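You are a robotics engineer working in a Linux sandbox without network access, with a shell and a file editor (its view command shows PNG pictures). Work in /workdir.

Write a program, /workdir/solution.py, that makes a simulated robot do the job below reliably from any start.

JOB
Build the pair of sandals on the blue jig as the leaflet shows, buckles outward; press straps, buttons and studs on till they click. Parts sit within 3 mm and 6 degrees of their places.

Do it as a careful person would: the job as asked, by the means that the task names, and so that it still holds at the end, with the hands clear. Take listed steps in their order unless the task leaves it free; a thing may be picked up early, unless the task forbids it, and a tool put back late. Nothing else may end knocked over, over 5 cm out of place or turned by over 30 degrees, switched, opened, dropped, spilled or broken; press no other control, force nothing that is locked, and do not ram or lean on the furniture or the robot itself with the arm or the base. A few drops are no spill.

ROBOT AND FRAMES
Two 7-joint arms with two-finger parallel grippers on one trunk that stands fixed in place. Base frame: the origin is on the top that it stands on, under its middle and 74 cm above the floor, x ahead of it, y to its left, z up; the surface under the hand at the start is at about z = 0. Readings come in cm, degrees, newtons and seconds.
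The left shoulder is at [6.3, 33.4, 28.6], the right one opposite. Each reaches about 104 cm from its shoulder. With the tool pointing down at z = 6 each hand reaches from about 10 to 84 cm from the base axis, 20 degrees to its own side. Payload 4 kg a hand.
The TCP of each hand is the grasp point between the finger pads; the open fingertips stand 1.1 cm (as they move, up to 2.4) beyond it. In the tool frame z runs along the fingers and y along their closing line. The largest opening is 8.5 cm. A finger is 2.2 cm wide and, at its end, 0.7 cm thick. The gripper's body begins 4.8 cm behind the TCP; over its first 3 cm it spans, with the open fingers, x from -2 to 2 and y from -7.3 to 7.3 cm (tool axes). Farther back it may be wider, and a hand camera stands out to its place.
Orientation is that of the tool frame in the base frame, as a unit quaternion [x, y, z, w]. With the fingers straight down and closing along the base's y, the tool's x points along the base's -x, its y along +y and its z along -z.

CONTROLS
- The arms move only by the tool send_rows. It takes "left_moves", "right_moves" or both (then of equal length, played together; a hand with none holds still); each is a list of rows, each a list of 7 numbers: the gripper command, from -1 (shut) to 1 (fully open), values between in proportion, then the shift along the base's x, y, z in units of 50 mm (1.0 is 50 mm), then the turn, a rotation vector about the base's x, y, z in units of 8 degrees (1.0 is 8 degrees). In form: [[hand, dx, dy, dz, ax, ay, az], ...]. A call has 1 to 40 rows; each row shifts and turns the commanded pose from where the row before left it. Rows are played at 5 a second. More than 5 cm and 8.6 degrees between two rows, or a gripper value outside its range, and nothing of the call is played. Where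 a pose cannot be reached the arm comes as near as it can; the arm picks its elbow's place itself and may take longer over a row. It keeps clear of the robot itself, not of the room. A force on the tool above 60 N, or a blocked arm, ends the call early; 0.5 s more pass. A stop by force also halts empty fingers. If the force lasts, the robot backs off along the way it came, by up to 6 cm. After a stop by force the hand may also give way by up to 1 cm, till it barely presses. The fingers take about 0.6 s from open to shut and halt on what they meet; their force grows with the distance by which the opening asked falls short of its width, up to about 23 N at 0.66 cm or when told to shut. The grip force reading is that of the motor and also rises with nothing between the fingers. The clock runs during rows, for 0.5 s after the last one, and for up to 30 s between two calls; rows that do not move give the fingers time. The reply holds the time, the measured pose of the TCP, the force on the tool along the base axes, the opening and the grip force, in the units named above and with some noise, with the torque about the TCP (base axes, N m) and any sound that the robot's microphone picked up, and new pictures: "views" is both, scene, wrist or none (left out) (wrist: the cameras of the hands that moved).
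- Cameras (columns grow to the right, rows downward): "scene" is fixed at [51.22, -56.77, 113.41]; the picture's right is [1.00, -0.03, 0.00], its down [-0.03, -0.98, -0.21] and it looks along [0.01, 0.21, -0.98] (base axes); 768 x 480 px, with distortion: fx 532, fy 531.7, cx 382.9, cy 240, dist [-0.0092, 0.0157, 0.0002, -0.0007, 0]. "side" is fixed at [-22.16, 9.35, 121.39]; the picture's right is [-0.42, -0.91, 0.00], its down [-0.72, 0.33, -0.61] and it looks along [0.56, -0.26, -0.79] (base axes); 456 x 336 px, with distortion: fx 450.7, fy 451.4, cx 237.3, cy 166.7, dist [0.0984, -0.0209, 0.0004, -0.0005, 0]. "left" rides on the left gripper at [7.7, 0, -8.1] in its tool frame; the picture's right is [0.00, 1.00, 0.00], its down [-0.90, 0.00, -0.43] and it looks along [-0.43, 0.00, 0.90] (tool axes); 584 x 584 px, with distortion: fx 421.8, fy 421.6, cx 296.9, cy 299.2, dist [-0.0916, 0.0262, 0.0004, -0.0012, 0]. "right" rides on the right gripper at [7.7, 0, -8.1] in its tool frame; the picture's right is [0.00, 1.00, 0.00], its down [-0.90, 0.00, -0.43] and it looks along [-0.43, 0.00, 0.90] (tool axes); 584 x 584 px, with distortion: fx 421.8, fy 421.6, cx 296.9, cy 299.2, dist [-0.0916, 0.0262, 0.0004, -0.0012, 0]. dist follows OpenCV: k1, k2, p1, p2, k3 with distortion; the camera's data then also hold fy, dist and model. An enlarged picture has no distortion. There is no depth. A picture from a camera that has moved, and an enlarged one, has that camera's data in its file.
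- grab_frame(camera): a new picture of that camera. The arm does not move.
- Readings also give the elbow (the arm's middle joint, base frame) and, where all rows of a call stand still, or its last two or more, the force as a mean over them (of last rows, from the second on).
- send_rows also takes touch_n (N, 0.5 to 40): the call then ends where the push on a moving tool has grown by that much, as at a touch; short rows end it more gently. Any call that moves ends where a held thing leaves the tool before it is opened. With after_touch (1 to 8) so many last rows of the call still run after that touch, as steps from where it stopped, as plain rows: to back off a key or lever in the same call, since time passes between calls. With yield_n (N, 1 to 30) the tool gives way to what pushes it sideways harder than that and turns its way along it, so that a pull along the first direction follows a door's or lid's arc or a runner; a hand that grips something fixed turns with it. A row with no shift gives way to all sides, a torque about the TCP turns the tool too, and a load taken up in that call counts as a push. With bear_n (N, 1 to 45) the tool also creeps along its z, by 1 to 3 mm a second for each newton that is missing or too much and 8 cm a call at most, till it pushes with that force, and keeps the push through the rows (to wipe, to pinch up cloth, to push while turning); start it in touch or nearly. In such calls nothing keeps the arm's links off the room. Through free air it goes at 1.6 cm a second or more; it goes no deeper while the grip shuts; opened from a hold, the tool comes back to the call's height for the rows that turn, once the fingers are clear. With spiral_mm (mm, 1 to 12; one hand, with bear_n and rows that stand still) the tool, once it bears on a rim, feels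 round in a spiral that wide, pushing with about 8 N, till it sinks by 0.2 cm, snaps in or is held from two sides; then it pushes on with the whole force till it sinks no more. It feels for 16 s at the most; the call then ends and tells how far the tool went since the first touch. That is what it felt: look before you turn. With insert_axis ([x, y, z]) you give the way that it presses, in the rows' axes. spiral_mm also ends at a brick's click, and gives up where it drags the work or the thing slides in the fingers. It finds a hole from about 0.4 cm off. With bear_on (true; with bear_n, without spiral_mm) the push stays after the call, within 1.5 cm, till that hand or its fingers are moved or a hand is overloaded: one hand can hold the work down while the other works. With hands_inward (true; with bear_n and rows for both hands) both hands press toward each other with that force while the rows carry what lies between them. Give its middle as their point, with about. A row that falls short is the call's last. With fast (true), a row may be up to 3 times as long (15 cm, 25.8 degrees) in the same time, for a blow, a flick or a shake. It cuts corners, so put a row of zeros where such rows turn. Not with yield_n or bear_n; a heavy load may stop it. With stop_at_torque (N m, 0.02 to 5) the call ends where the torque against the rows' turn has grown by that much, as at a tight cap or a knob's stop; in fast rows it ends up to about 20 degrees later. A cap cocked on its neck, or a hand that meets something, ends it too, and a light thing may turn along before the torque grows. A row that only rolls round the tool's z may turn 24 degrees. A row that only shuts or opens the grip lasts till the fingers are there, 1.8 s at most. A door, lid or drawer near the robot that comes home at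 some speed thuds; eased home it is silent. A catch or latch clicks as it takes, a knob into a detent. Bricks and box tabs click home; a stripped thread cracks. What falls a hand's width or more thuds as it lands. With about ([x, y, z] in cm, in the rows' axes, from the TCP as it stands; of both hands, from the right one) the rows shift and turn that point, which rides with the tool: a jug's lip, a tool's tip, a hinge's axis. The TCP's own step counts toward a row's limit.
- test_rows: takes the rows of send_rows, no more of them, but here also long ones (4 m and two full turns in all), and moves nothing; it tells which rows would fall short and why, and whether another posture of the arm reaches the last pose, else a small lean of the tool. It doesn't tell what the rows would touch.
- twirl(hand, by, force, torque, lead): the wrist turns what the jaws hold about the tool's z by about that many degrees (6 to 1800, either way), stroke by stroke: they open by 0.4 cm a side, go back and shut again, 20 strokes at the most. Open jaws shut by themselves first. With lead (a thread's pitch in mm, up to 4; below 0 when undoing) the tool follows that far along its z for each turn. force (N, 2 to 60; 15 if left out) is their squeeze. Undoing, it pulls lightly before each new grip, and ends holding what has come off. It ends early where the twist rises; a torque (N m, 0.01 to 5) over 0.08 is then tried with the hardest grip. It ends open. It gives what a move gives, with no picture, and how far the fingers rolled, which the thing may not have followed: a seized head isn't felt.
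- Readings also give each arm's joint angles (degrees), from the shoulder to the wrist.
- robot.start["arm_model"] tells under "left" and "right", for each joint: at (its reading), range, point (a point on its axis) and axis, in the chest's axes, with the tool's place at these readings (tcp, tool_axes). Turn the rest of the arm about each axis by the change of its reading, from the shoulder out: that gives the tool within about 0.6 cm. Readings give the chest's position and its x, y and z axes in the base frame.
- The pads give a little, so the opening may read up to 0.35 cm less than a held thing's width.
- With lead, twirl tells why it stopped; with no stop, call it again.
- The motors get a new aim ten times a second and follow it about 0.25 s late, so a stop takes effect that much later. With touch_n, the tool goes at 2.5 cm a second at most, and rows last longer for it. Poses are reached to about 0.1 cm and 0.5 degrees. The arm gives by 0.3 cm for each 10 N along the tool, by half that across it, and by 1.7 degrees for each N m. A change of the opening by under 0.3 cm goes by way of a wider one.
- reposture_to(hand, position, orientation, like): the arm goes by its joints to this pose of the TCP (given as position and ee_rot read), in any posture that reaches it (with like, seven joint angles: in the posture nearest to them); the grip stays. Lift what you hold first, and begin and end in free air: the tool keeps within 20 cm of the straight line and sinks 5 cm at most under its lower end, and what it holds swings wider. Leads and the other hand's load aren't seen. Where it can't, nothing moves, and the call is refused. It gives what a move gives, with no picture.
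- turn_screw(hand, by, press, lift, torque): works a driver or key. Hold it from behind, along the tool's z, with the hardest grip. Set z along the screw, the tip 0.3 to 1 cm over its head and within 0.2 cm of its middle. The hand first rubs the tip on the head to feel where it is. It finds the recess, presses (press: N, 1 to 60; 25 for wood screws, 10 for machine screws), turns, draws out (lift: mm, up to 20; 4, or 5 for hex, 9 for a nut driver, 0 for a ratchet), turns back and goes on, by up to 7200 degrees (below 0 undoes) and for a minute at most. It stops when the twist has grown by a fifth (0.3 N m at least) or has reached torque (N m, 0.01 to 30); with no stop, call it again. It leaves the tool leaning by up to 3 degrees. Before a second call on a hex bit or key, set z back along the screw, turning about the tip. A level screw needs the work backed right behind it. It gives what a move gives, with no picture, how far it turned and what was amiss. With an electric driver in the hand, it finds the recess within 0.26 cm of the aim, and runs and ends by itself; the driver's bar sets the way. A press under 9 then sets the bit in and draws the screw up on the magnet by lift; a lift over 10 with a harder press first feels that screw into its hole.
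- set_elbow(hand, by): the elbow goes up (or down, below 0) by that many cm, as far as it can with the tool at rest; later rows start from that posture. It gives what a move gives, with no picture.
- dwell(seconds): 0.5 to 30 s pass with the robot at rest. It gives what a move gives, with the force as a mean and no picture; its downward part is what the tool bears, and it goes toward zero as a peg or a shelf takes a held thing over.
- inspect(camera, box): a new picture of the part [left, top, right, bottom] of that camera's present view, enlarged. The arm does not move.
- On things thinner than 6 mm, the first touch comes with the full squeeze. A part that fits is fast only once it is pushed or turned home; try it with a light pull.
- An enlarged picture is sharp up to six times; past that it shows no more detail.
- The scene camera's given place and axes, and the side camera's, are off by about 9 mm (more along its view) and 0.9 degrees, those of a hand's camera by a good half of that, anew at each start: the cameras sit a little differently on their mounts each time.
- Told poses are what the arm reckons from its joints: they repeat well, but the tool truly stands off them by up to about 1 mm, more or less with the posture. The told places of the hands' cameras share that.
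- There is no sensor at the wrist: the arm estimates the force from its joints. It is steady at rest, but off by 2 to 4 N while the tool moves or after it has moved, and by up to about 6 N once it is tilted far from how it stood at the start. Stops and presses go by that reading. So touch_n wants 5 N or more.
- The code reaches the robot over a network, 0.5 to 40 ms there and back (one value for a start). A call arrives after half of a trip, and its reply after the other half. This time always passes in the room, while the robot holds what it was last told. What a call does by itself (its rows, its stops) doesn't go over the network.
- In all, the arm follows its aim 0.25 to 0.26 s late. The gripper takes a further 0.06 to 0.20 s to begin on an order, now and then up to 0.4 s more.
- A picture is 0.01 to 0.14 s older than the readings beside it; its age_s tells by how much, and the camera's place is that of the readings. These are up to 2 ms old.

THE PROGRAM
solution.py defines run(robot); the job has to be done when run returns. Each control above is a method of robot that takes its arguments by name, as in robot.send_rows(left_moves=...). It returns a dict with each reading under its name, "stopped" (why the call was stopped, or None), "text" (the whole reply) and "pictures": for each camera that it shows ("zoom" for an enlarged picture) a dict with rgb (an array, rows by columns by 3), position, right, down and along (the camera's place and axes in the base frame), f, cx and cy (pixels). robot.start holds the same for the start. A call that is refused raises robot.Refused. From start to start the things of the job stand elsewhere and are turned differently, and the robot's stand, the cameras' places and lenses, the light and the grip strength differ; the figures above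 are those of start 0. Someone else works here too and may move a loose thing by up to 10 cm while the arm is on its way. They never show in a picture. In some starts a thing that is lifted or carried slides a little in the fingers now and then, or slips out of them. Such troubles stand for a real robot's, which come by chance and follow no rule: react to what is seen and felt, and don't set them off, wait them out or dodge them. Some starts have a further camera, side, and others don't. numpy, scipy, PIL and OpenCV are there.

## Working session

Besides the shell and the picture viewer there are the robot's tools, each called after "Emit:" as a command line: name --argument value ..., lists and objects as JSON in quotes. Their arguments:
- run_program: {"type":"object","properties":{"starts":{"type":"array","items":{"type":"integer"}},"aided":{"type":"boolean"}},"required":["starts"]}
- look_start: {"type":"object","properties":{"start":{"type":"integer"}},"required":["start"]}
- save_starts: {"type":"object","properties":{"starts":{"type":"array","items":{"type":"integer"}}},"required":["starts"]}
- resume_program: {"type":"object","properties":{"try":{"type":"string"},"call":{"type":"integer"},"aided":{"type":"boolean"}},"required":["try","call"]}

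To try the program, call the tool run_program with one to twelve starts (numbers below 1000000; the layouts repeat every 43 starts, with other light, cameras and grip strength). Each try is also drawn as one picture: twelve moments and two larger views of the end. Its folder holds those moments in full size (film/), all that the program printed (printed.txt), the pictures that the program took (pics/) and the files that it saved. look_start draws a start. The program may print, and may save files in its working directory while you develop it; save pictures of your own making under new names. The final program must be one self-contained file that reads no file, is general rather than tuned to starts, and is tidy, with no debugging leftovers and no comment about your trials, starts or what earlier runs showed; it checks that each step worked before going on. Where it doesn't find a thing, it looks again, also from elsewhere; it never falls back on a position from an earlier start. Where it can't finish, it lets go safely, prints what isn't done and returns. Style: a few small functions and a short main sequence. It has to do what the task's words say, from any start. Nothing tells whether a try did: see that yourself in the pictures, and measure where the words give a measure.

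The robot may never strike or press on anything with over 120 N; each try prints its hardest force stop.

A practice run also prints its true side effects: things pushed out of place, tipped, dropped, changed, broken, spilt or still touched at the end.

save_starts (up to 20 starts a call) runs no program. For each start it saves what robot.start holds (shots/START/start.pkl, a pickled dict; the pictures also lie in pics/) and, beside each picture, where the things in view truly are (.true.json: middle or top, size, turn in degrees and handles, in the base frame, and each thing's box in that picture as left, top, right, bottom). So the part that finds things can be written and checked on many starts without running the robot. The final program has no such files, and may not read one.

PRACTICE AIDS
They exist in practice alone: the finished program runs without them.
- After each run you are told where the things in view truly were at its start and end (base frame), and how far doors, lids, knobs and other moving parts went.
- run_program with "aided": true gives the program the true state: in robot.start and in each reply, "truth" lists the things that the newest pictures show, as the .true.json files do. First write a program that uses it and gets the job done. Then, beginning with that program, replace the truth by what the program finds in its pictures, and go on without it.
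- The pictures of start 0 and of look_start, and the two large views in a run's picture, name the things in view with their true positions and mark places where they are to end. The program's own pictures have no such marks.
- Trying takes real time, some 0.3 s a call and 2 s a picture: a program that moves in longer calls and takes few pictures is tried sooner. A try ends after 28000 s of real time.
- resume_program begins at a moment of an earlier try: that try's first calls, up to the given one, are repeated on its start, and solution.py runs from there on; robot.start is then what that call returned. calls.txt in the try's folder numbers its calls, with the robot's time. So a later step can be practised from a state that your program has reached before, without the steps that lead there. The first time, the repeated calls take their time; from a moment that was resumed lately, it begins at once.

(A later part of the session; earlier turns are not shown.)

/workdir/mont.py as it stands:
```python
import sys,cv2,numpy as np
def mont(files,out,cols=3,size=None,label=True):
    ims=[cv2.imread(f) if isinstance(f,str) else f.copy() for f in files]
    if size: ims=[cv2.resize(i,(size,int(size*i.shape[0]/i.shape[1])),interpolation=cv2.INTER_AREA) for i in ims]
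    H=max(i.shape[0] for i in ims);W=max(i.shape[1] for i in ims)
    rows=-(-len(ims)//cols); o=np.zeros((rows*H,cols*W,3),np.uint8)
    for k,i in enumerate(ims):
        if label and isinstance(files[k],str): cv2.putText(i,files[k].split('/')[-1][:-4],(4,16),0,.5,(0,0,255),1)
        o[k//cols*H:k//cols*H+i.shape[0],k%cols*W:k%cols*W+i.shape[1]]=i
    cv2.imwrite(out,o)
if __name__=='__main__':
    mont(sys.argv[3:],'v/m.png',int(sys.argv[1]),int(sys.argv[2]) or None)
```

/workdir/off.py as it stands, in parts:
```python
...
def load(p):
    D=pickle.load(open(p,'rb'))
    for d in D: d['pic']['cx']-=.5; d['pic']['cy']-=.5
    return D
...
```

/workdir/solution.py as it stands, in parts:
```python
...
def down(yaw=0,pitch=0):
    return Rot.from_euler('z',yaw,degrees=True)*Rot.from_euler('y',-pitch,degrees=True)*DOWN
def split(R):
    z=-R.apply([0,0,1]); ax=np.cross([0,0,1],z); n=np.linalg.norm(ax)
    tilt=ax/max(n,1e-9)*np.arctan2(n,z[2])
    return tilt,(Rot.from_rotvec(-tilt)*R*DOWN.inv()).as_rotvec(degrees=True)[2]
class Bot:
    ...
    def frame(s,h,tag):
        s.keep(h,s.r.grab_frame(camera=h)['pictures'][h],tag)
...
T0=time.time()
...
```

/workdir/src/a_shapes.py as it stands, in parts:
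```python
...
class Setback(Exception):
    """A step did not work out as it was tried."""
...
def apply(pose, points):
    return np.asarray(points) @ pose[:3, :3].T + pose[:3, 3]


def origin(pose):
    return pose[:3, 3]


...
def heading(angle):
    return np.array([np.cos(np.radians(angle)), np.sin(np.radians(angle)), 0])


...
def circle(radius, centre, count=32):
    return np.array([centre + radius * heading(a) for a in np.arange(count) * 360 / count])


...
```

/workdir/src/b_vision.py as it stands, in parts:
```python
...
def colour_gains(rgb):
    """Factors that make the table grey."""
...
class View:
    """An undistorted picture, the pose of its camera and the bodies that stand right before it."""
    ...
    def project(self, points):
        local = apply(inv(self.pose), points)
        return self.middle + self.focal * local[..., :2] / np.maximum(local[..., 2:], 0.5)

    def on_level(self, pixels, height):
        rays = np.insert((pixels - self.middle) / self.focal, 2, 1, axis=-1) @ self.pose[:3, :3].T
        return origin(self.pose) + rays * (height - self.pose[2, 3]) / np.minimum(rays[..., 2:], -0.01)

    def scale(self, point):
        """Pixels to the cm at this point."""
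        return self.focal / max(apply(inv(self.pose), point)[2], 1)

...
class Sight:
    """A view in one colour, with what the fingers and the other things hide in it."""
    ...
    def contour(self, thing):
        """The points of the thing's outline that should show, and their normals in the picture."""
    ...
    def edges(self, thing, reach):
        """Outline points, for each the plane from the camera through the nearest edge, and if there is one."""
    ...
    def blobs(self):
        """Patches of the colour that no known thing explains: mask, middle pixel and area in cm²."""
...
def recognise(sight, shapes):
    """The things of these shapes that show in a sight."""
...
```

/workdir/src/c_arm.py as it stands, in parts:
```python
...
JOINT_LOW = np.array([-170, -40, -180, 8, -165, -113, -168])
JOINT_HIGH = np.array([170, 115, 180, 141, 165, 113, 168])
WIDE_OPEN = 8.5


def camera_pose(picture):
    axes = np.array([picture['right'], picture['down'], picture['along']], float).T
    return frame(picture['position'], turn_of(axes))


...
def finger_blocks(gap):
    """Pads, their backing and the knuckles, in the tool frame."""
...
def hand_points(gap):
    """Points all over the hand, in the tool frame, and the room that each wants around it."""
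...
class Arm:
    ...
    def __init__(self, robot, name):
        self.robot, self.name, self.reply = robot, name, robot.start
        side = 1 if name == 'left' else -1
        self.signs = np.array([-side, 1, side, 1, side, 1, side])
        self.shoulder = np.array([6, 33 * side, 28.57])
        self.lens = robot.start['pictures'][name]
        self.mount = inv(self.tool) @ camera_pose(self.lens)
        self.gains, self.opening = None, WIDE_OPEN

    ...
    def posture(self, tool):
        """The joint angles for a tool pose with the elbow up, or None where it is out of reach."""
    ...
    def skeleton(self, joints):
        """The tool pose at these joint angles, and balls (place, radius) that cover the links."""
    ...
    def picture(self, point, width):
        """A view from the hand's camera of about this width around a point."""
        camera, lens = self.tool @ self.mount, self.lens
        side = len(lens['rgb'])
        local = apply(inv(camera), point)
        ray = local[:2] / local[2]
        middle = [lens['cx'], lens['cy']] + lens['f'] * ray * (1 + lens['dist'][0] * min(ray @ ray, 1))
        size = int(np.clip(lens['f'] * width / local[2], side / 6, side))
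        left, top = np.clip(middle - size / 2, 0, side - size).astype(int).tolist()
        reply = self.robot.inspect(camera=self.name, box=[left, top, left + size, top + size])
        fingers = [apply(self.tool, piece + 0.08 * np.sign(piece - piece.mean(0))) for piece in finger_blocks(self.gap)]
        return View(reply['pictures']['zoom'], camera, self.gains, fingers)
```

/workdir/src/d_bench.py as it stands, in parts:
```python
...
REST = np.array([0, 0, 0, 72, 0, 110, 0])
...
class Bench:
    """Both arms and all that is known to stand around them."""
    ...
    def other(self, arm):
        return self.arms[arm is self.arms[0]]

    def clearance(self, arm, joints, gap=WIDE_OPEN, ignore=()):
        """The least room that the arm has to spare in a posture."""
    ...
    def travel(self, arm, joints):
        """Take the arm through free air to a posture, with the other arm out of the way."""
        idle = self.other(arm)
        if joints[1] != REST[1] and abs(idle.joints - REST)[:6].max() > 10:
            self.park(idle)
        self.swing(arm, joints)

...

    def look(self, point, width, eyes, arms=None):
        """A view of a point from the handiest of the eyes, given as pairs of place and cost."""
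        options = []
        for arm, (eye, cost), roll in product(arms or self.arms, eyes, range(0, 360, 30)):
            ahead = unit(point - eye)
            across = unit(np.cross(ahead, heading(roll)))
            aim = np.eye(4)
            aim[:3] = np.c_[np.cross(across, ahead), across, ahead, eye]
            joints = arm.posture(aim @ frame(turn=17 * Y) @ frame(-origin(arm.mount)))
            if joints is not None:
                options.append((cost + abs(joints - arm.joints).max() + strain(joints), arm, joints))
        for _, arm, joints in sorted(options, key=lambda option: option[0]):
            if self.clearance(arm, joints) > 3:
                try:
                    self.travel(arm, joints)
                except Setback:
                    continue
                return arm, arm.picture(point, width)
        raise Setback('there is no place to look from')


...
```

```bash
cd /workdir/src
python3 - <<'E'
s=open('c_arm.py').read()
s=s.replace("WIDE_OPEN = 8.5\n","WIDE_OPEN = 8.5\nCAMERA_MOUNT = frame((7.7, 0, -8.1), -25.5 * Y) @ frame(turn=90 * Z)\n")
s=s.replace("        self.mount = inv(self.tool) @ camera_pose(self.lens)\n        self.gains, self.opening = None, WIDE_OPEN","        self.mount, self.gains, self.opening = CAMERA_MOUNT, None, WIDE_OPEN")
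s=s.replace("""        camera, lens = self.tool @ self.mount, self.lens
        side = len(lens['rgb'])
        local = apply(inv(camera), point)
""","""        lens, side = self.lens, len(self.lens['rgb'])
        local = apply(inv(self.tool @ self.mount), point)
""")
s=s.replace("""        reply = self.robot.inspect(camera=self.name, box=[left, top, left + size, top + size])
        fingers = [apply(self.tool, piece + 0.08 * np.sign(piece - piece.mean(0))) for piece in finger_blocks(self.gap)]
        return View(reply['pictures']['zoom'], camera, self.gains, fingers)
""","""        picture = self.robot.inspect(camera=self.name, box=[left, top, left + size, top + size])['pictures']['zoom']
        tool = camera_pose(picture) @ inv(CAMERA_MOUNT)
        fingers = [apply(tool, piece + 0.08 * np.sign(piece - piece.mean(0))) for piece in finger_blocks(self.gap)]
        view = View(picture, tool @ self.mount, self.gains, fingers)
        self.gains = view.gains
        return view
""")
open('c_arm.py','w').write(s)
s=open('d_bench.py').read()
i=s.index("    def look(")
s=s[:i]+'''    def look(self, point, width, distance, dislike, arms=None):
        """Go and look at a point. dislike rates an aim: a pose at the camera with z toward the point."""
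        options = []
        for lean, bearing, roll in product((5, 20, 35, 50), range(0, 360, 30), range(0, 360, 30)):
            aim = frame(point, lean * heading(bearing)) @ frame(distance * Z, 180 * heading(roll / 2))
            for arm in arms or self.arms:
                joints = arm.posture(aim @ frame(turn=17 * Y) @ frame(-origin(arm.mount)))
                if joints is not None:
                    options.append((dislike(aim) + self.effort(arm, joints), arm, joints))
        for _, arm, joints in sorted(options, key=lambda option: option[0]):
            if self.clearance(arm, joints) > 3:
                try:
                    self.travel(arm, joints)
                except Setback:
                    continue
                return arm, arm.picture(point, width)
        raise Setback('there is no place to look from')

    def effort(self, arm, joints):
        """The cost of going to a posture from where the arms are."""
        return abs(joints - arm.joints).max() + abs(self.other(arm).joints - REST)[:6].max() + strain(joints)


def strain(joints):
    """A cost that grows near the joints' limits, with the elbow drawn back and with the wrist straight."""
    spare = np.minimum(joints - JOINT_LOW, JOINT_HIGH - joints)
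    return 3 * (np.maximum(12 - spare, 0).sum() + max(-joints[1], 0) + max(15 - abs(joints[5]), 0))


def slant(pose):
    """How far a pose's z axis leans from straight down."""
    return np.degrees(np.arccos(np.clip(-pose[2, 2], -1, 1)))


# ---------------------------------------------------------------- getting to know the place

def jig_sightings(robot):
    """Places of large blue patches in the first pictures, the likeliest first."""
    patches = []
    for picture in robot.start['pictures'].values():
        view = View(picture, camera_pose(picture))
        patches += [(area, view.on_level(middle, 1)) for _, middle, area in Sight(view, 'blue').blobs()]
    return [place for area, place in sorted(patches, key=lambda patch: -patch[0])
            if area > 30 and place[0] > 12 and norm(place) < 90]


def find_jig(bench):
    for place in jig_sightings(bench.robot)[:3] + [40 * heading(a) for a in (0, -45, 45)]:
        _, view = bench.look(place, 70, 48, lambda aim: 4 * slant(aim))
        for jig in recognise(Sight(view, 'blue'), [JIG]):
            if jig.support > 0.3:
                return jig
    raise Setback('the jig is nowhere to be seen')


def calibrate(bench, arm):
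    """Find how the hand's camera truly sits, and the jig's exact pose, from four views of the jig."""
    sights, tools, jig = [], [], bench.jig

    def dislike(aim):
        return 4 * abs(slant(aim) - 20) + 300 * max([0] + [aim[:3, 1] @ tool[:3, 1] for tool in tools])

    for _ in range(4):
        _, view = bench.look(jig.centre, 32, 36, dislike, [arm])
        sights.append(Sight(view, 'blue'))
        tools.append(view.pose @ inv(arm.mount))
    marks = []
    for sight, tool in zip(sights, tools):
        seen = fit(fit(jig, [sight], (2, 2, 1, 0, 0, 3), 2.0), [sight], (1, 1, 1, 2, 2, 2), 0.4)
        points, planes, found = sight.edges(seen, 0.1)
        if seen.support > 0.4:
            marks.append((tool, apply(inv(seen.pose), points[found]), planes[found] @ sight.view.pose[:3, :3]))
    if len(marks) < 2:
        raise Setback(f'the {arm.name} camera cannot make out the jig')

    def poses(x):
        return CAMERA_MOUNT @ frame(x[:3], x[3:6]), jig.pose @ frame(x[6:9], x[9] * Z)

    def misses(x):
        mount, pose = poses(x)
        off = [(apply(inv(tool @ mount) @ pose, points) * planes).sum(1) for tool, points, planes in marks]
        return np.r_[np.concatenate(off), 0.02 * x, 2 * x[8]]

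    arm.mount, jig.pose = poses(least_squares(misses, np.zeros(10)).x)


def survey_views(bench):
    """Views of the table all round the jig, taken from high above it."""
    views = []
    for x, y in (-36, -17), (-36, 17), (0, 22), (30, 17), (30, -17), (0, -22):
        point, eye = apply(bench.jig.pose, [[x, y, 0], [x / 2, y / 2 - 4, 48]])
        views.append(bench.look(point, 60, 50, lambda aim: 10 * norm(origin(aim) - eye))[1])
    return views


'''
open('d_bench.py','w').write(s)
E
cat > z_dev.py <<'E'
# ---- dev
import pickle, time, traceback
np.set_printoptions(precision=2, suppress=True, linewidth=200)
LOG=[]; T0=time.time(); NPIC=[0]
def ps(T):
    return '%s %s'%(origin(T).round(2),Rotation.from_matrix(T[:3,:3]).as_euler('ZYX',degrees=True)[::-1].round(1))
class Rec:
    def __init__(s,robot):
        s.r=robot; s.start=robot.start; s.Refused=robot.Refused; s.t=0; s.n=0
    def __getattr__(s,name):
        def call(**kw):
            s.n+=1
            try: r=getattr(s.r,name)(**kw)
            except s.Refused as e:
                LOG.append((name,kw,str(e))); print('  REFUSED',name,str(e)[:150],np.round(kw.get('like',0))); raise
            q={k:v for k,v in r.items() if k!='pictures'}
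            q['pictures']={c:dict(p,rgb=cv2.imencode('.jpg',p['rgb'],[1,97,cv2.IMWRITE_JPEG_SAMPLING_FACTOR,cv2.IMWRITE_JPEG_SAMPLING_FACTOR_444])[1]) for c,p in (r.get('pictures') or {}).items()}
            LOG.append((name,kw,q)); s.t=r.get('time',s.t)
            if name=='inspect': NPIC[0]+=1
            elif name in('send_rows','reposture_to'):
                h=kw.get('hand') or ('left' if 'left_moves' in kw else 'right')
                extra=[l for l in r['text'].split('\n') if l and not l.startswith(('left_','right_','time','chest','truth'))]
                print('   #%d t%.0f %s %s p%s F%s gap %.2f'%(s.n,s.t,name[:4],h[0],np.array(r[h+'_position']),np.array(r[h+'_contact_force']).round(0),r[h+'_finger_gap']),np.round(r[h+'_joint angles']).astype(int) if name[0]=='r' else '',' '.join(extra)[:200])
            return r
        return call
_vi=View.__init__
def _v(s,*a,**k): _vi(s,*a,**k); s.n=NPIC[0]
View.__init__=_v
_run=run
def run(robot):
    rec=Rec(robot)
    try: _run(rec)
    except Exception: traceback.print_exc(file=__import__('sys').stdout)
    finally:
        if not getattr(robot,'replay',0):
            pickle.dump((robot.start,LOG),open('log.pkl','wb'))
        print('END sim %.0f real %.0f cpu %.0f pics %d'%(rec.t,time.time()-T0,time.process_time(),NPIC[0]))
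E
cat > e_main.py <<'E'
def run(robot):
    global bench, views
    bench = Bench(robot)
    bench.jig = find_jig(bench)
    print('jig', ps(bench.jig.pose), bench.jig.support)
    for arm in bench.arms[::-1]:
        calibrate(bench, arm)
        print('cal', arm.name, ps(inv(CAMERA_MOUNT) @ arm.mount), 'jig', ps(bench.jig.pose))
    views = survey_views(bench)
E
cd ..; cat > build.sh <<'E'
cd /workdir; cat src/[a-y]_*.py > core.py; if [ "$1" = final ]; then cp core.py solution.py; else cat core.py src/z_dev.py > solution.py; fi; python3 -c "import solution"
E
sh build.sh
cat > t9.py <<'E'
from solution import *
import solution as S
J=pickle.load(open('jigs.pkl','rb'))
class R: Refused=KeyError
for s in range(30):
    R.start=pickle.load(open(f'shots/{s}/start.pkl','rb'))
    P=jig_sightings(R); print(s,[round(norm(p[:2]-J[s][:2])) for p in P[:4]],end=' | ')
b=Bench(R)
for a in b.arms:
    T=frame([40,10,10],180*heading(20))@frame(turn=[10,20,0]); q=a.posture(T); print(q, abs(a.skeleton(q)[0]-T).max())
    print(ps(inv(a.tool@CAMERA_MOUNT)@camera_pose(a.lens)))
    t=time.time(); print(b.clearance(a,q),time.time()-t, len(hand_points(8.5)))
    t=time.time(); print(b.clearance(a,q),time.time()-t)
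D6,D7,D8=pickle.load(open('ds3.pkl','rb'))
g=colour_gains(D7[0]['pic']['rgb']);print(g)
for i,d in enumerate(D7+D8):
    if i in(1,3,5,7,9,11,13,15): continue
    p=dict(d['pic']);p['cx']+=.5;p['cy']+=.5
    v=View(p,d['T'],g if i<27 or i>40 else None);t=time.time()
    out=[(th.shape.name,round(float(th.support),2),ps(th.pose)) for c in list(HUES)+['white'] for th in recognise(Sight(v,c),[x for x in PARTS+[JIG] if x.colour==c]) if th.support>.25]
    print(i,d['tag'],round(time.time()-t,1),out)
E
python3 t9.py
```

```text
0 [1, 1, 4, 7] | 1 [1, 5, 5, 4] | 2 [1, 4, 4, 5] | 3 [2, 5, 6, 7] | 4 [1, 2, 6, 6] | 5 [1, 0, 2, 12] | 6 [2, 2, 9, 8] | 7 [1, 2, 3, 5] | 8 [1, 4, 3, 8] | 9 [1, 4, 7] | 10 [2, 6, 5, 4] | 11 [3, 3, 4, 5] | 12 [2, 6, 4, 8] | 13 [2, 5, 9, 6] | 14 [0, 3, 4, 6] | 15 [3, 1, 9] | 16 [1, 2, 4, 7] | 17 [2, 1, 7, 8] | 18 [1, 2, 6, 8] | 19 [2, 1, 5, 10] | 20 [1, 2, 4, 6] | 21 [4, 1, 3, 10] | 22 [0, 2, 5, 8] | 23 [1, 1, 9, 8] | 24 [1, 2, 3, 4] | 25 [1, 5, 11, 13] | 26 [1, 4, 3, 6] | 27 [3, 1, 1, 15] | 28 [3, 2, 6, 8] | 29 [1, 1, 12, 14] | [ -49.07   35.73    0.    104.34   25.48   52.87 -106.91] 2.1316282072803006e-13
[-0.09  0.06 -0.16] [ 0.1  0.1 -0. ]
11.886673751481021 0.002379179000854492 568
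11.886673751481021 0.0013816356658935547
[ 47.68  34.66   0.   106.73  22.6   18.69 -12.51] 2.255973186038318e-13
[ 0.03 -0.01  0.  ] [ 0.1  0.1 -0. ]
11.886673751481004 0.0012998580932617188 568
11.886673751481004 0.0013232231140136719
[1.03 0.97 1.  ]
0 jig 1.3 [('right toe strap', 0.26, '[55.75 -5.93  0.  ] [-0.  -0.  -1.1]'), ('heel cushion', 0.82, '[ 73.53 -20.56  -0.02] [ 0.  -0.  -2.8]'), ('heel cushion', 0.36, '[67.02  6.09 -0.  ] [ 0.  -0.  13.2]'), ('yellow stud', 0.62, '[ 73.63 -20.44   0.02] [ 0.  -0.  -0.4]'), ('yellow button', 0.54, '[67.46  6.44  0.01] [  0.    0.  -15.8]'), ('green stud', 0.93, '[ 64.98 -15.28   0.02] [-0.  -0.   0.2]'), ('jig', 0.34, '[ 53.6  -27.71  -0.05] [ -0.    0.  -45.4]'), ('large flower', 0.33, '[ 58.01 -32.02  -0.  ] [ 0.  -0.  14.6]'), ('large flower', 0.32, '[65.2   2.58  1.7 ] [ 0.  -0.  29.2]'), ('large flower', 0.55, '[67.63  7.89  1.71] [-0.   0.   8.6]')]
2 jig 0.9 [('heel cushion', 0.97, '[ 34.87 -26.85  -0.01] [ 0.   0.  -1.7]'), ('yellow stud', 0.57, '[ 34.7 -26.8   0. ] [-0.  -0.  -4.4]'), ('jig', 0.43, '[ 53.46 -27.84  -0.07] [  0.    0.  -45.4]'), ('right sole', 0.38, '[ 65.09 -41.95  -0.02] [  0.    0.  -49.8]'), ('large flower', 0.32, '[ 57.93 -32.08  -0.  ] [ 0.  -0.  15.7]'), ('left sole', 0.44, '[ 41.47 -46.62  -0.04] [-0.  -0.  92.2]')]
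4 rsole 0.6 [('right footbed', 0.9, '[ 74.43 -47.09   1.7 ] [ -0.    0.  -42.3]'), ('right sole', 0.93, '[ 65.5  -42.3   -0.02] [ -0.    0.  -49.5]')]
6 rsole 0.2 []
8 lsole 0.2 [('left sole', 1.0, '[ 41.5  -47.11  -0.01] [-0.   0.  92.6]')]
10 lsole 0.2 [('left sole', 0.97, '[ 41.52 -47.1   -0.  ] [-0.   0.  92.6]')]
12 lsole 0.2 []
14 lsole 0.2 [('left sole', 0.73, '[ 41.52 -47.3   -0.03] [-0.   0.  92.7]')]
16 rtoe 0.5 [('right toe strap', 0.97, '[ 55.5  -58.65   0.03] [ -0.   -0.  130.6]'), ('right footbed', 0.68, '[ 74.44 -47.14   1.68] [  0.   0. -42.]')]
17 rtoe 0.3 [('right toe strap', 0.99, '[ 55.61 -58.58   0.03] [  0.   -0.  130.4]')]
18 rtoe 0.9 [('right toe strap', 0.95, '[ 55.56 -58.54   0.03] [ -0.    0.  130.7]'), ('right toe strap', 0.38, '[ 59.33 -72.08  -0.  ] [-0.   0.  98.1]')]
19 rtoe 0.6 [('right toe strap', 0.88, '[ 55.55 -58.55   0.01] [ -0.    0.  130.4]'), ('heel cushion', 1.0, '[ 68.5  -64.72  -0.02] [ 0.   0.  -1.1]')]
20 cush 0.1 [('heel cushion', 0.98, '[ 68.57 -64.67  -0.03] [0. 0. 2.]')]
21 lheel 0.2 [('left heel strap', 0.99, '[ 28.78 -30.24   0.02] [ 0.   0.  52.8]')]
22 lheel 0.5 [('left heel strap', 0.97, '[ 28.79 -30.16   0.01] [-0.   0.  52.9]')]
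23 lheel 0.5 [('left heel strap', 0.97, '[ 28.84 -30.21   0.  ] [-0.   0.  52.8]')]
24 lheel 0.5 [('left heel strap', 0.98, '[ 28.85 -30.32  -0.  ] [ 0.   0.  52.9]')]
25 lheel 0.3 [('left heel strap', 0.95, '[ 28.78 -30.34   0.02] [ 0.   0.  52.9]')]
26 lheel 0.3 [('left heel strap', 1.0, '[ 28.79 -30.25   0.01] [-0.   0.  52.7]')]
27 jig 1.8 [('left toe strap', 0.65, '[55.75 -6.02 -0.01] [ -0.   -0.  158.7]'), ('right toe strap', 0.43, '[ 79.88 -54.     0.  ] [  0.   -0.  152.3]'), ('heel cushion', 1.0, '[ 73.5  -20.48  -0.02] [ 0.   0.  -9.6]'), ('yellow stud', 0.73, '[ 73.64 -20.44   0.03] [  0.   -0.  -83.2]'), ('green stud', 1.0, '[ 64.96 -15.27   0.01] [ -0.   -0.  -12.5]'), ('jig', 0.41, '[ 53.7  -27.74  -0.07] [ -0.    0.  -45.4]'), ('small flower', 0.89, '[ 94.23 -37.62   1.68] [ 0.   0.  51.2]'), ('large flower', 0.26, '[ 58.39 -32.18  -0.01] [ 0.   0.  17.2]'), ('left sole', 0.38, '[ 65.06 -41.72   0.01] [ -0.   -0.  -52.3]'), ('large flower', 0.93, '[ 91.67 -37.88   0.01] [ 0.  -0.  53.6]')]
28 lmid 1.0 [('left middle strap', 0.97, '[ 38.44 -12.88   0.03] [-0.  -0.  32.7]'), ('left footbed', 0.44, '[ 18.05 -17.42   0.  ] [ -0.    0.  -54.9]')]
29 lmid 0.6 [('left middle strap', 0.99, '[ 38.32 -12.9    0.02] [-0.   0.  32.6]')]
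30 lmid 0.9 [('left middle strap', 0.97, '[ 38.46 -12.63   0.03] [ 0.   0.  33.1]'), ('green stud', 1.0, '[ 65.05 -15.25  -0.01] [ 0.   0.  -0.7]'), ('large flower', 0.29, '[ 36.83 -16.65   1.7 ] [-0. -0. 41.]')]
31 lbed 0.6 [('heel cushion', 0.61, '[ 18.68 -17.88  -0.  ] [-0.   0.  -6.5]'), ('left footbed', 0.93, '[ 23.74 -14.36   1.73] [  0.   -0.  -55.4]')]
32 lbed 0.4 [('left footbed', 0.99, '[ 23.73 -14.36   1.72] [  0.   -0.  -55.4]')]
33 lbed 0.5 [('heel cushion', 0.56, '[ 18.7  -17.86   0.  ] [-0.   0.  -4.5]'), ('right footbed', 0.26, '[ 23.13 -14.41   0.  ] [ -0.   -0.  -51.4]')]
34 lbed 0.4 [('heel cushion', 0.54, '[ 18.68 -18.04  -0.  ] [-0.   0.  -3.2]'), ('left footbed', 0.96, '[ 23.77 -14.56   1.73] [  0.    0.  -55.4]')]
35 lbed 0.4 [('left footbed', 1.0, '[ 23.78 -14.56   1.72] [  0.    0.  -55.3]')]
36 lbed 0.4 [('heel cushion', 0.54, '[ 18.72 -18.02   0.  ] [-0.  0. -3.]'), ('left footbed', 0.57, '[ 23.61 -14.68   1.7 ] [  0.    0.  -55.4]')]
37 lflower 0.1 [('large flower', 1.0, '[36.49  3.55  1.72] [ 0.  -0.  39.9]')]
38 sflower 0.2 [('small flower', 1.0, '[35.42  9.47  1.71] [ 0.  -0.  39.9]')]
39 button 0.2 [('yellow button', 1.0, '[49.07 11.4   0.01] [ 0.  -0.   0.3]')]
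40 button 0.1 [('yellow button', 1.0, '[49.12 11.61 -0.01] [-0.   0.   1.5]')]
41 lmid 0.4 [('left middle strap', 0.98, '[ 38.33 -12.68   0.02] [ 0.  0. 33.]')]
42 lmid 0.4 [('left middle strap', 0.91, '[ 38.36 -12.72   0.02] [ 0.   0.  32.7]')]
43 lmid 0.4 [('left middle strap', 1.0, '[ 38.4  -12.73   0.03] [ 0.   0.  32.8]')]
44 lmid 0.5 [('left middle strap', 0.99, '[ 38.36 -12.65   0.02] [-0.  -0.  32.6]')]
45 lmid 0.8 [('left middle strap', 0.94, '[ 38.38 -12.66   0.01] [-0.  -0.  33.1]')]
46 stud 0.1 [('heel cushion', 0.35, '[ 73.67 -20.73  -0.  ] [-0.   0.   3.3]'), ('yellow stud', 1.0, '[ 73.77 -20.39   0.01] [-0.  -0.  -1.3]')]
47 stud 0.2 [('heel cushion', 0.37, '[ 73.1 -21.2  -0. ] [ 0.  0. 12.]'), ('yellow stud', 1.0, '[ 73.65 -20.45  -0.02] [-0.   0.   3.7]'), ('large flower', 0.38, '[ 71.42 -23.25   0.  ] [-0.   0.  22.6]'), ('large flower', 0.54, '[ 79.01 -14.74   0.  ] [-0.   0.  21.3]')]
48 ltoe 0.6 [('left toe strap', 0.98, '[55.41 -5.64  0.03] [  0.  -0. 155.]'), ('large flower', 0.36, '[62.07 -3.19  1.7 ] [ 0.  -0.  18.5]'), ('large flower', 0.29, '[71.51 11.17  1.7 ] [0.  0.  1.8]')]
49 ltoe 0.6 [('left toe strap', 0.97, '[55.48 -5.6   0.01] [  0.  -0. 155.]'), ('large flower', 0.32, '[57.81  1.43  1.7 ] [ 0. -0. 33.]')]
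50 ltoe 0.5 [('left toe strap', 0.98, '[55.48 -5.54  0.01] [  0.    0.  154.7]')]
```

```bash
cd /workdir; sed -i 's/if jig.support > 0.3:/if jig.support > 0.2:/; s/if seen.support > 0.4:/if seen.support > 0.25:/' src/d_bench.py; sh build.sh
```

```text
(no output)
```

Emit:
run_program --starts '[0,9,28]'

```text
start 0: the program ran to its end; ended at 61 s after 33 calls; force stops 0; side effects: none; picture: runs/009_start0/film.png
truly, at the start (base frame, cm): left sandal sole middle [41.5, -47.1, 1.2], turned 93.0 degrees; left footbed middle [23.8, -14.3, 2.0], turned -54.0 degrees; heel cushion middle [34.6, -26.9, 0.6], turned -97.0 degrees; large flower middle [36.6, 3.8, 2.0], turned -80.0 degrees; small flower middle [35.5, 9.7, 2.0], turned -80.0 degrees; right sandal sole middle [65.5, -42.3, 1.2], turned -49.0 degrees; right footbed middle [74.5, -47.0, 2.0], turned -42.0 degrees; heel cushion middle [68.6, -64.7, 0.6], turned -92.0 degrees; large flower middle [89.8, -37.2, 2.0], turned -7.0 degrees; small flower middle [95.7, -37.9, 2.0], turned -7.0 degrees; left toe strap middle [55.4, -5.5, 3.1], turned -25.0 degrees; left middle strap middle [38.5, -12.6, 3.4], turned -146.0 degrees; left heel strap middle [29.7, -31.1, 2.6], turned 54.0 degrees; flower button middle [49.2, 11.6, 0.6], turned -67.0 degrees; strap stud middle [73.8, -20.3, 0.6], turned 17.0 degrees; right toe strap middle [55.7, -58.7, 3.1], turned -50.0 degrees
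truly, at the end (base frame, cm): left sandal sole middle [41.5, -47.1, 1.2], turned 93.0 degrees; left footbed middle [23.8, -14.3, 2.0], turned -54.0 degrees; heel cushion middle [34.6, -26.9, 0.6], turned -97.0 degrees; large flower middle [36.6, 3.8, 2.0], turned -80.0 degrees; small flower middle [35.5, 9.7, 2.0], turned -80.0 degrees; right sandal sole middle [65.5, -42.3, 1.2], turned -49.0 degrees; right footbed middle [74.5, -47.0, 2.0], turned -42.0 degrees; heel cushion middle [68.6, -64.7, 0.6], turned -92.0 degrees; large flower middle [89.8, -37.2, 2.0], turned -7.0 degrees; small flower middle [95.7, -37.9, 2.0], turned -7.0 degrees; left toe strap middle [55.4, -5.5, 3.1], turned -25.0 degrees; left middle strap middle [38.5, -12.6, 3.4], turned -146.0 degrees; left heel strap middle [29.7, -31.1, 2.6], turned 54.0 degrees; flower button middle [49.2, 11.6, 0.6], turned -67.0 degrees; strap stud middle [73.8, -20.3, 0.6], turned 17.0 degrees; right toe strap middle [55.7, -58.7, 3.1], turned -50.0 degrees
   #1 t3 repo l p[34.75 33.   49.45] F[1. 0. 0.] gap 8.52 [  6   0   6  72   0 110 128] 
   #2 t6 repo r p[ 53.83 -25.94  39.19] F[ 1. -0.  1.] gap 8.52 [  16   24   -1   61   13   96 -106] 
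jig [ 53.51 -27.69   0.06] [  0.    0.  -45.3] 0.5308056872037915
   #4 t7 repo r p[ 58.25 -30.41  26.39] F[-1.  1.  2.] gap 8.52 [  2  39   0  59  -1  92 -91] 
   #6 t10 repo r p[ 48.74 -18.61  24.97] F[ 1.  0. -1.] gap 8.52 [ 36  20   0  99  30  62 -48] 
   #8 t18 repo r p[ 53.73 -23.38  26.65] F[-0.  0.  0.] gap 8.52 [13 26  0 80  3 74 76] 
   #10 t22 repo r p[ 54.17 -19.67  25.8 ] F[ 1. -1. -0.] gap 8.52 [ 23  38   0  64  13  92 153] 
cal right [ 0.17 -0.42  0.59] [-0.3 -0.2 -0.3] jig [ 53.57 -27.77   0.02] [  0.    0.  -44.9]
   #12 t25 repo r p[ 34.77 -33.01  49.46] F[ 2.  2. -0.] gap 8.52 [  4   0   4  72   0 110 150] 
   #13 t28 repo l p[ 50.23 -20.58  25.71] F[2. 0. 0.] gap 8.52 [ 46  46   0  49 -12  71 110] 
   #15 t32 repo l p[ 51.24 -14.62  23.4 ] F[1. 0. 2.] gap 8.52 [ 36  33   0  86 -37  38  47] 
   #17 t40 repo l p[ 49.45 -21.02  25.75] F[1. 3. 0.] gap 8.52 [ 54  43   1  54   4  65 -87] 
   #19 t44 repo l p[ 56.2  -16.25  24.25] F[1. 2. 1.] gap 8.52 [  35   58    0   28  -21   89 -153] 
cal left [ 0.53 -0.01 -0.82] [-0.2  0.1 -0.1] jig [ 53.6  -27.9    0.11] [  0.    0.  -44.9]
   #21 t48 repo l p[34.8  33.04 49.43] F[0. 1. 1.] gap 8.52 [   2    0    2   72    0  110 -149] 
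   #22 t49 repo r p[ 30.41 -26.03  36.71] F[ 1. -1.  2.] gap 8.52 [ -7  10   2  95 -21 104 128] 
   #24 t51 repo r p[44.6  -6.94 37.32] F[-0. -1.  0.] gap 8.52 [ 12  24  -2  73 -30  92 139] 
   #26 t54 repo r p[ 59.62 -23.88  38.21] F[-1. -1.  1.] gap 8.52 [ -5  25  -1  66 -25  83 129] 
   #28 t56 repo r p[ 72.74 -42.35  38.25] F[0. 0. 0.] gap 8.52 [-18  43  -1  34 -22  89 109] 
   #30 t59 repo r p[ 55.56 -54.11  39.87] F[-0.  1.  0.] gap 8.52 [-26  25   0  58  -4  88 117] 
   #32 t61 repo r p[ 39.68 -45.69  41.05] F[ 0. -0.  1.] gap 8.52 [-30  12  -1  76 -10 100 118] 
END sim 61 real 70 cpu 4 pics 15

start 9: the program ran to its end; ended at 74 s after 43 calls; force stops 0; side effects: none; picture: runs/009_start9/film.png
truly, at the start (base frame, cm): left sandal sole middle [7.9, -19.8, 1.2], turned -85.0 degrees; left footbed middle [21.2, -7.5, 2.0], turned -89.0 degrees; heel cushion middle [19.9, 1.3, 0.6], turned -102.0 degrees; large flower middle [39.7, -13.0, 2.0], turned -101.0 degrees; small flower middle [40.8, -7.1, 2.0], turned -101.0 degrees; right sandal sole middle [22.1, -56.5, 1.2], turned -89.0 degrees; right footbed middle [21.9, -66.1, 2.0], turned -87.0 degrees; heel cushion middle [26.5, -22.0, 0.6], turned -112.0 degrees; large flower middle [34.4, -66.6, 2.0], turned -87.0 degrees; small flower middle [34.7, -72.6, 2.0], turned -87.0 degrees; left toe strap middle [48.6, 7.3, 3.1], turned 30.0 degrees; left middle strap middle [7.3, -5.2, 3.4], turned 177.0 degrees; left heel strap middle [10.7, 4.1, 2.6], turned -86.0 degrees; flower button middle [41.1, -37.8, 0.6], turned 76.0 degrees; strap stud middle [34.4, -7.4, 0.6], turned 93.0 degrees; right toe strap middle [9.1, -66.5, 3.1], turned 56.0 degrees
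truly, at the end (base frame, cm): left sandal sole middle [7.9, -19.8, 1.2], turned -85.0 degrees; left footbed middle [21.2, -7.5, 2.0], turned -89.0 degrees; heel cushion middle [19.9, 1.3, 0.6], turned -102.0 degrees; large flower middle [39.7, -13.0, 2.0], turned -101.0 degrees; small flower middle [40.8, -7.1, 2.0], turned -101.0 degrees; right sandal sole middle [22.1, -56.5, 1.2], turned -89.0 degrees; right footbed middle [21.9, -66.1, 2.0], turned -87.0 degrees; heel cushion middle [26.5, -22.0, 0.6], turned -112.0 degrees; large flower middle [34.4, -66.6, 2.0], turned -87.0 degrees; small flower middle [34.7, -72.6, 2.0], turned -87.0 degrees; left toe strap middle [48.6, 7.3, 3.1], turned 30.0 degrees; left middle strap middle [7.3, -5.2, 3.4], turned 177.0 degrees; left heel strap middle [10.7, 4.1, 2.6], turned -86.0 degrees; flower button middle [41.1, -37.8, 0.6], turned 76.0 degrees; strap stud middle [34.4, -7.4, 0.6], turned 93.0 degrees; right toe strap middle [9.1, -66.5, 3.1], turned 56.0 degrees
31] F[-1.  0.  0.] gap 8.52 [ -2   0  12 116  -3  74  73] 
   #10 t22 repo r p[ 27.73 -24.33  23.16] F[ 1. -0.  3.] gap 8.52 [ 35  16  -2 111  12  81 104] 
cal right [ 0.06 -0.42 -0.11] [-0.4 -0.5  0.8] jig [ 23.25 -37.56   0.01] [  0.   -0.  -90.3]
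   #12 t24 repo r p[ 34.8  -33.06  49.44] F[-0. -1. -1.] gap 8.52 [  5   0   5  72   0 110 104] 
   #13 t27 repo l p[ 32.09 -27.63  23.41] F[ 0.  2. -0.] gap 8.52 [ 50  48  -1  58 -36  73 111] 
   #15 t33 repo l p[ 25.38 -25.66  24.06] F[-1.  2. -0.] gap 8.52 [ 64  28   0  92 -25  34  10] 
   #17 t40 repo l p[ 23.71 -32.11  26.38] F[-0.  2. -2.] gap 8.52 [  76   47    2   44    1   79 -106] 
   #19 t43 repo l p[ 36.36 -23.87  19.07] F[-1.  2.  0.] gap 8.52 [  43   56   -1   54  -43   81 -145] 
cal left [ 0.37  0.45 -0.13] [-0.3 -0.1 -0.4] jig [ 23.27 -37.48   0.3 ] [  0.   -0.  -89.9]
   #21 t49 repo l p[  9.38 -10.92  39.13] F[-2.  2. -2.] gap 8.52 [ 88  24  -1  61   5 103 -57] 
   #23 t51 repo l p[ 29.64 -10.62  37.84] F[-2.  1. -1.] gap 8.52 [ 77  25   0  67  26  91 -44] 
  REFUSED reposture_to it found no way there; nothing moved [ 81.  42.   0.  42.  25.  76. -20.]
   #26 t52 repo l p[ 30.3  -22.3   37.14] F[-2.  2. -1.] gap 8.52 [ 79  34  -1  54  26  84 -32] 
  REFUSED reposture_to it found no way there; nothing moved [ 81.  42.   0.  42.  25.  76. -20.]
  REFUSED reposture_to it found no way there; nothing moved [ 80.  38.  -0.  48.  26.  80. -26.]
  REFUSED reposture_to it found no way there; nothing moved [74. 42.  0. 38. 14. 79. 19.]
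  REFUSED reposture_to it found no way there; nothing moved [76. 38. -0. 46. 20. 81. -7.]
   #31 t54 repo l p[ 30.7  -25.07  37.05] F[-2.  2. -2.] gap 8.52 [ 77  36  -1  50  23  83 -20] 
  REFUSED reposture_to it found no way there; nothing moved [76. 38. -0. 46. 20. 81. -7.]
   #33 t56 repo l p[ 29.96 -28.1   36.22] F[-2.  2. -2.] gap 8.52 [ 82  30   1  67  32  62 -61] 
  REFUSED reposture_to it found no way there; nothing moved [ 81.  41.   0.  70.  41.  25. -52.]
   #36 t62 repo l p[ 30.03 -36.79  33.33] F[-1. -0. -2.] gap 8.52 [ 81  36   1  68  36  43 -56] 
   #37 t63 repo l p[ 27.36 -44.26  30.28] F[-3.  1. -2.] gap 8.52 [ 80  41   0  70  42  25 -52] 
   #39 t69 repo l p[34.83 33.01 49.44] F[-1.  0.  0.] gap 8.52 [  8   0   8  72   0 110 -51] 
   #40 t72 repo r p[ 13.18 -60.84  39.46] F[ 0. -0.  2.] gap 8.52 [-51  -2  15  93   9  93 154] 
   #42 t74 repo r p[ 17.41 -42.24  36.91] F[-2.  1.  0.] gap 8.52 [-34   0   0 103   3 108 151] 
END sim 74 real 82 cpu 4 pics 15

start 28: the program ran to its end; ended at 67 s after 32 calls; force stops 0; side effects: none; picture: runs/009_start28/film.png
truly, at the start (base frame, cm): left sandal sole middle [10.9, 12.1, 1.2], turned -1.0 degrees; left footbed middle [25.8, 18.7, 2.0], turned -91.0 degrees; heel cushion middle [51.0, 27.0, 0.6], turned 37.0 degrees; large flower middle [42.0, 23.0, 2.0], turned -90.0 degrees; small flower middle [42.0, 29.0, 2.0], turned -90.0 degrees; right sandal sole middle [4.7, -17.2, 1.2], turned -38.0 degrees; right footbed middle [28.7, -39.4, 2.0], turned -87.0 degrees; heel cushion middle [39.4, -23.0, 0.6], turned -58.0 degrees; large flower middle [48.9, -34.5, 2.0], turned -70.0 degrees; small flower middle [50.9, -40.1, 2.0], turned -70.0 degrees; left toe strap middle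 [34.2, 35.1, 3.1], turned 92.0 degrees; left middle strap middle [46.8, 7.2, 3.4], turned 171.0 degrees; left heel strap middle [22.7, 29.4, 2.6], turned 146.0 degrees; flower button middle [44.6, 15.4, 0.6], turned -78.0 degrees; strap stud middle [36.8, 8.7, 0.6], turned -115.0 degrees; right toe strap middle [2.7, -44.4, 3.1], turned 88.0 degrees
truly, at the end (base frame, cm): left sandal sole middle [10.9, 12.1, 1.2], turned -1.0 degrees; left footbed middle [25.8, 18.7, 2.0], turned -91.0 degrees; heel cushion middle [51.0, 27.0, 0.6], turned 37.0 degrees; large flower middle [42.0, 23.0, 2.0], turned -90.0 degrees; small flower middle [42.0, 29.0, 2.0], turned -90.0 degrees; right sandal sole middle [4.7, -17.2, 1.2], turned -38.0 degrees; right footbed middle [28.7, -39.4, 2.0], turned -87.0 degrees; heel cushion middle [39.4, -23.0, 0.6], turned -58.0 degrees; large flower middle [48.9, -34.5, 2.0], turned -70.0 degrees; small flower middle [50.9, -40.1, 2.0], turned -70.0 degrees; left toe strap middle [34.2, 35.1, 3.1], turned 92.0 degrees; left middle strap middle [46.8, 7.2, 3.4], turned 171.0 degrees; left heel strap middle [22.7, 29.4, 2.6], turned 146.0 degrees; flower button middle [44.6, 15.4, 0.6], turned -78.0 degrees; strap stud middle [36.8, 8.7, 0.6], turned -115.0 degrees; right toe strap middle [2.7, -44.4, 3.1], turned 88.0 degrees
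   #1 t3 repo l p[34.8  33.01 49.47] F[-0. -1. -2.] gap 8.53 [ -6   0  -6  72   0 110 138] 
   #2 t6 repo r p[ 35.19 -16.56  38.51] F[ 1. -1. -1.] gap 8.53 [  8   4  -2  92 -20  89 111] 
jig [28.21 -7.21  0.03] [ -0.    0.  -89.8] 0.5355450236966824
   #4 t8 repo r p[ 36.03 -16.58  24.03] F[ 0. -0.  1.] gap 8.53 [  2  18  -1 107 -29  73  97] 
   #6 t12 repo r p[28.38  2.96 24.92] F[-1.  0. -0.] gap 8.53 [ 61  37  -4  70   9  98 142] 
   #8 t21 repo r p[ 31.4  -11.76  26.41] F[ 0.  0. -0.] gap 8.53 [ 36   2   4 113 -10  60 -28] 
   #10 t26 repo r p[41.83 -9.9  23.19] F[-0. -1. -0.] gap 8.53 [  25   39    1   71  -12   97 -108] 
cal right [-0.18 -0.02  0.35] [-0.1 -0.2  0.3] jig [28.1  -7.5   0.12] [ -0.    0.  -90.2]
   #12 t29 repo r p[ 34.81 -33.03  49.42] F[-1.  0.  0.] gap 8.53 [   2    0    2   72    0  110 -107] 
   #13 t31 repo l p[38.26  1.15 23.5 ] F[-1. -1. -1.] gap 8.53 [ 24  31   2  89 -34  78 109] 
   #15 t34 repo l p[24.7  -5.38 26.71] F[-1. -2. -1.] gap 8.53 [ 64  17  -2  94   3  66 143] 
   #17 t42 repo l p[31.86 -0.44 25.85] F[-3. -1.  1.] gap 8.53 [ 43  11   2 107 -19  53  -3] 
   #19 t48 repo l p[33.76 -7.26 26.48] F[-2. -2. -2.] gap 8.53 [  54   33    1   69   -4   86 -110] 
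cal left [-0.18 -0.42 -1.05] [ 0.4  0.4 -0.3] jig [28.19 -7.41  0.17] [ -0.    0.  -89.9]
   #21 t51 repo l p[13.06 14.08 36.75] F[ 0.  0. -2.] gap 8.53 [  79    2   -4   99    9  103 -109] 
   #23 t53 repo l p[36.   12.43 34.93] F[-3. -1. -1.] gap 8.53 [  60   17    0   90   31   94 -124] 
   #25 t55 repo l p[ 32.39 -10.33  35.21] F[-2.  1. -1.] gap 8.53 [  80   25    0   76   36   83 -117] 
   #27 t58 repo l p[ 33.14 -26.13  35.93] F[-1. -1.  0.] gap 8.53 [ 75  30   0  65  24  63 -85] 
   #29 t63 repo l p[ 11.03 -18.86  35.  ] F[-2. -2. -1.] gap 8.53 [ 74   6  -8 104  -7  34  13] 
   #31 t67 repo l p[12.23 -2.52 38.86] F[-1. -0. -1.] gap 8.53 [ 61  -1  -4  96 -19  78  58] 
END sim 67 real 76 cpu 4 pics 15
```

```bash
cd /workdir; python3 - <<'E'
s=open('src/z_dev.py').read()
s=s.replace("""    rec=Rec(robot)
    try: _run(rec)
""","""    rec=Rec(robot); import sys; out=sys.stdout
    if not getattr(robot,'replay',0): sys.stdout=open('log.txt','w',buffering=1)
    try: _run(rec)
""").replace("""        print('END sim""","""        if not getattr(robot,'replay',0):
            sys.stdout=out; print(''.join([l for l in open('log.txt') if l.startswith(('!','Not','Trace'))][-8:]),end='')
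        print('END sim""")
open('src/z_dev.py','w').write(s)
E
cat > rp.py <<'E'
import pickle,glob,cv2,numpy as np,io,contextlib
import solution as S
from solution import *
from mont import mont
class Stop(BaseException): pass
class Replay:
    replay=1
    class Refused(Exception): pass
    def __init__(s,name,upto=1e9):
        s.start,s.log=pickle.load(open(glob.glob(f'runs/{name}/log.pkl')[0],'rb')); s.i=0; s.upto=upto
    def __getattr__(s,name):
        def call(**kw):
            if s.i>=min(len(s.log),s.upto): raise Stop
            n,k,r=s.log[s.i]; s.i+=1
            if n!=name: print('DIVERGED at',s.i,n,name); raise Stop
            if isinstance(r,str): raise s.Refused(r)
            return dict(r,pictures={c:dict(p,rgb=cv2.imdecode(p['rgb'],1)) for c,p in r['pictures'].items()})
        return call
def replay(name,upto=1e9,quiet=True):
    S.NPIC[0]=0
    with contextlib.redirect_stdout(io.StringIO()) if quiet else contextlib.nullcontext():
        try: S.run(Replay(name,upto))
        except Stop: pass
def img(v): return np.clip(v.rgb[...,::-1]*255,0,255).astype(np.uint8).copy()
def draw(im,v,th,col=(0,255,0),label=None,others=()):
    for u in v.project(Sight(v,th.shape.colour,others).contour(th)[0]): cv2.circle(im,tuple(np.round(u).astype(int).tolist()),0 if v.scale(th.centre)<25 else 1,col,-1)
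    if label: cv2.putText(im,label,tuple((v.project(th.centre)+[-20,-10]).astype(int).tolist()),0,.4,(0,255,255))
    return im
def truth(s):
    import reach; return reach.truth(s)
E
cat > t10.py <<'E'
from rp import *
ims=[];out={}
for n in ('009_start0','009_start9','009_start28'):
    replay(n); out[n]=(S.bench.jig,S.views)
    for v in S.views:
        im=img(v);t=time.time()
        for c in list(HUES)+['white']:
            for th in recognise(Sight(v,c,[S.bench.jig]+POLE),[x for x in PARTS if x.colour==c]):
                if th.support>.3: draw(im,v,th,label=''.join(w[:2] for w in th.shape.name.split())+' %.2f'%th.support)
        ims.append(im); print(round(time.time()-t,1),end=' ')
mont(ims[:12],'v/m.png',4,480)
E
sh build.sh; python3 t10.py
```

```text
Traceback (most recent call last):
  File "/workdir/t10.py", line 4, in <module>
    replay(n); out[n]=(S.bench.jig,S.views)
    ~~~~~~^^^
  File "/workdir/rp.py", line 22, in replay
    try: S.run(Replay(name,upto))
               ~~~~~~^^^^^^^^^^^
  File "/workdir/rp.py", line 10, in __init__
    s.start,s.log=pickle.load(open(glob.glob(f'runs/{name}/log.pkl')[0],'rb')); s.i=0; s.upto=upto
                                   ~~~~~~~~~~~~~~~~~~~~~~~~~~~~~~~~~^^^
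IndexError: list index out of range
```

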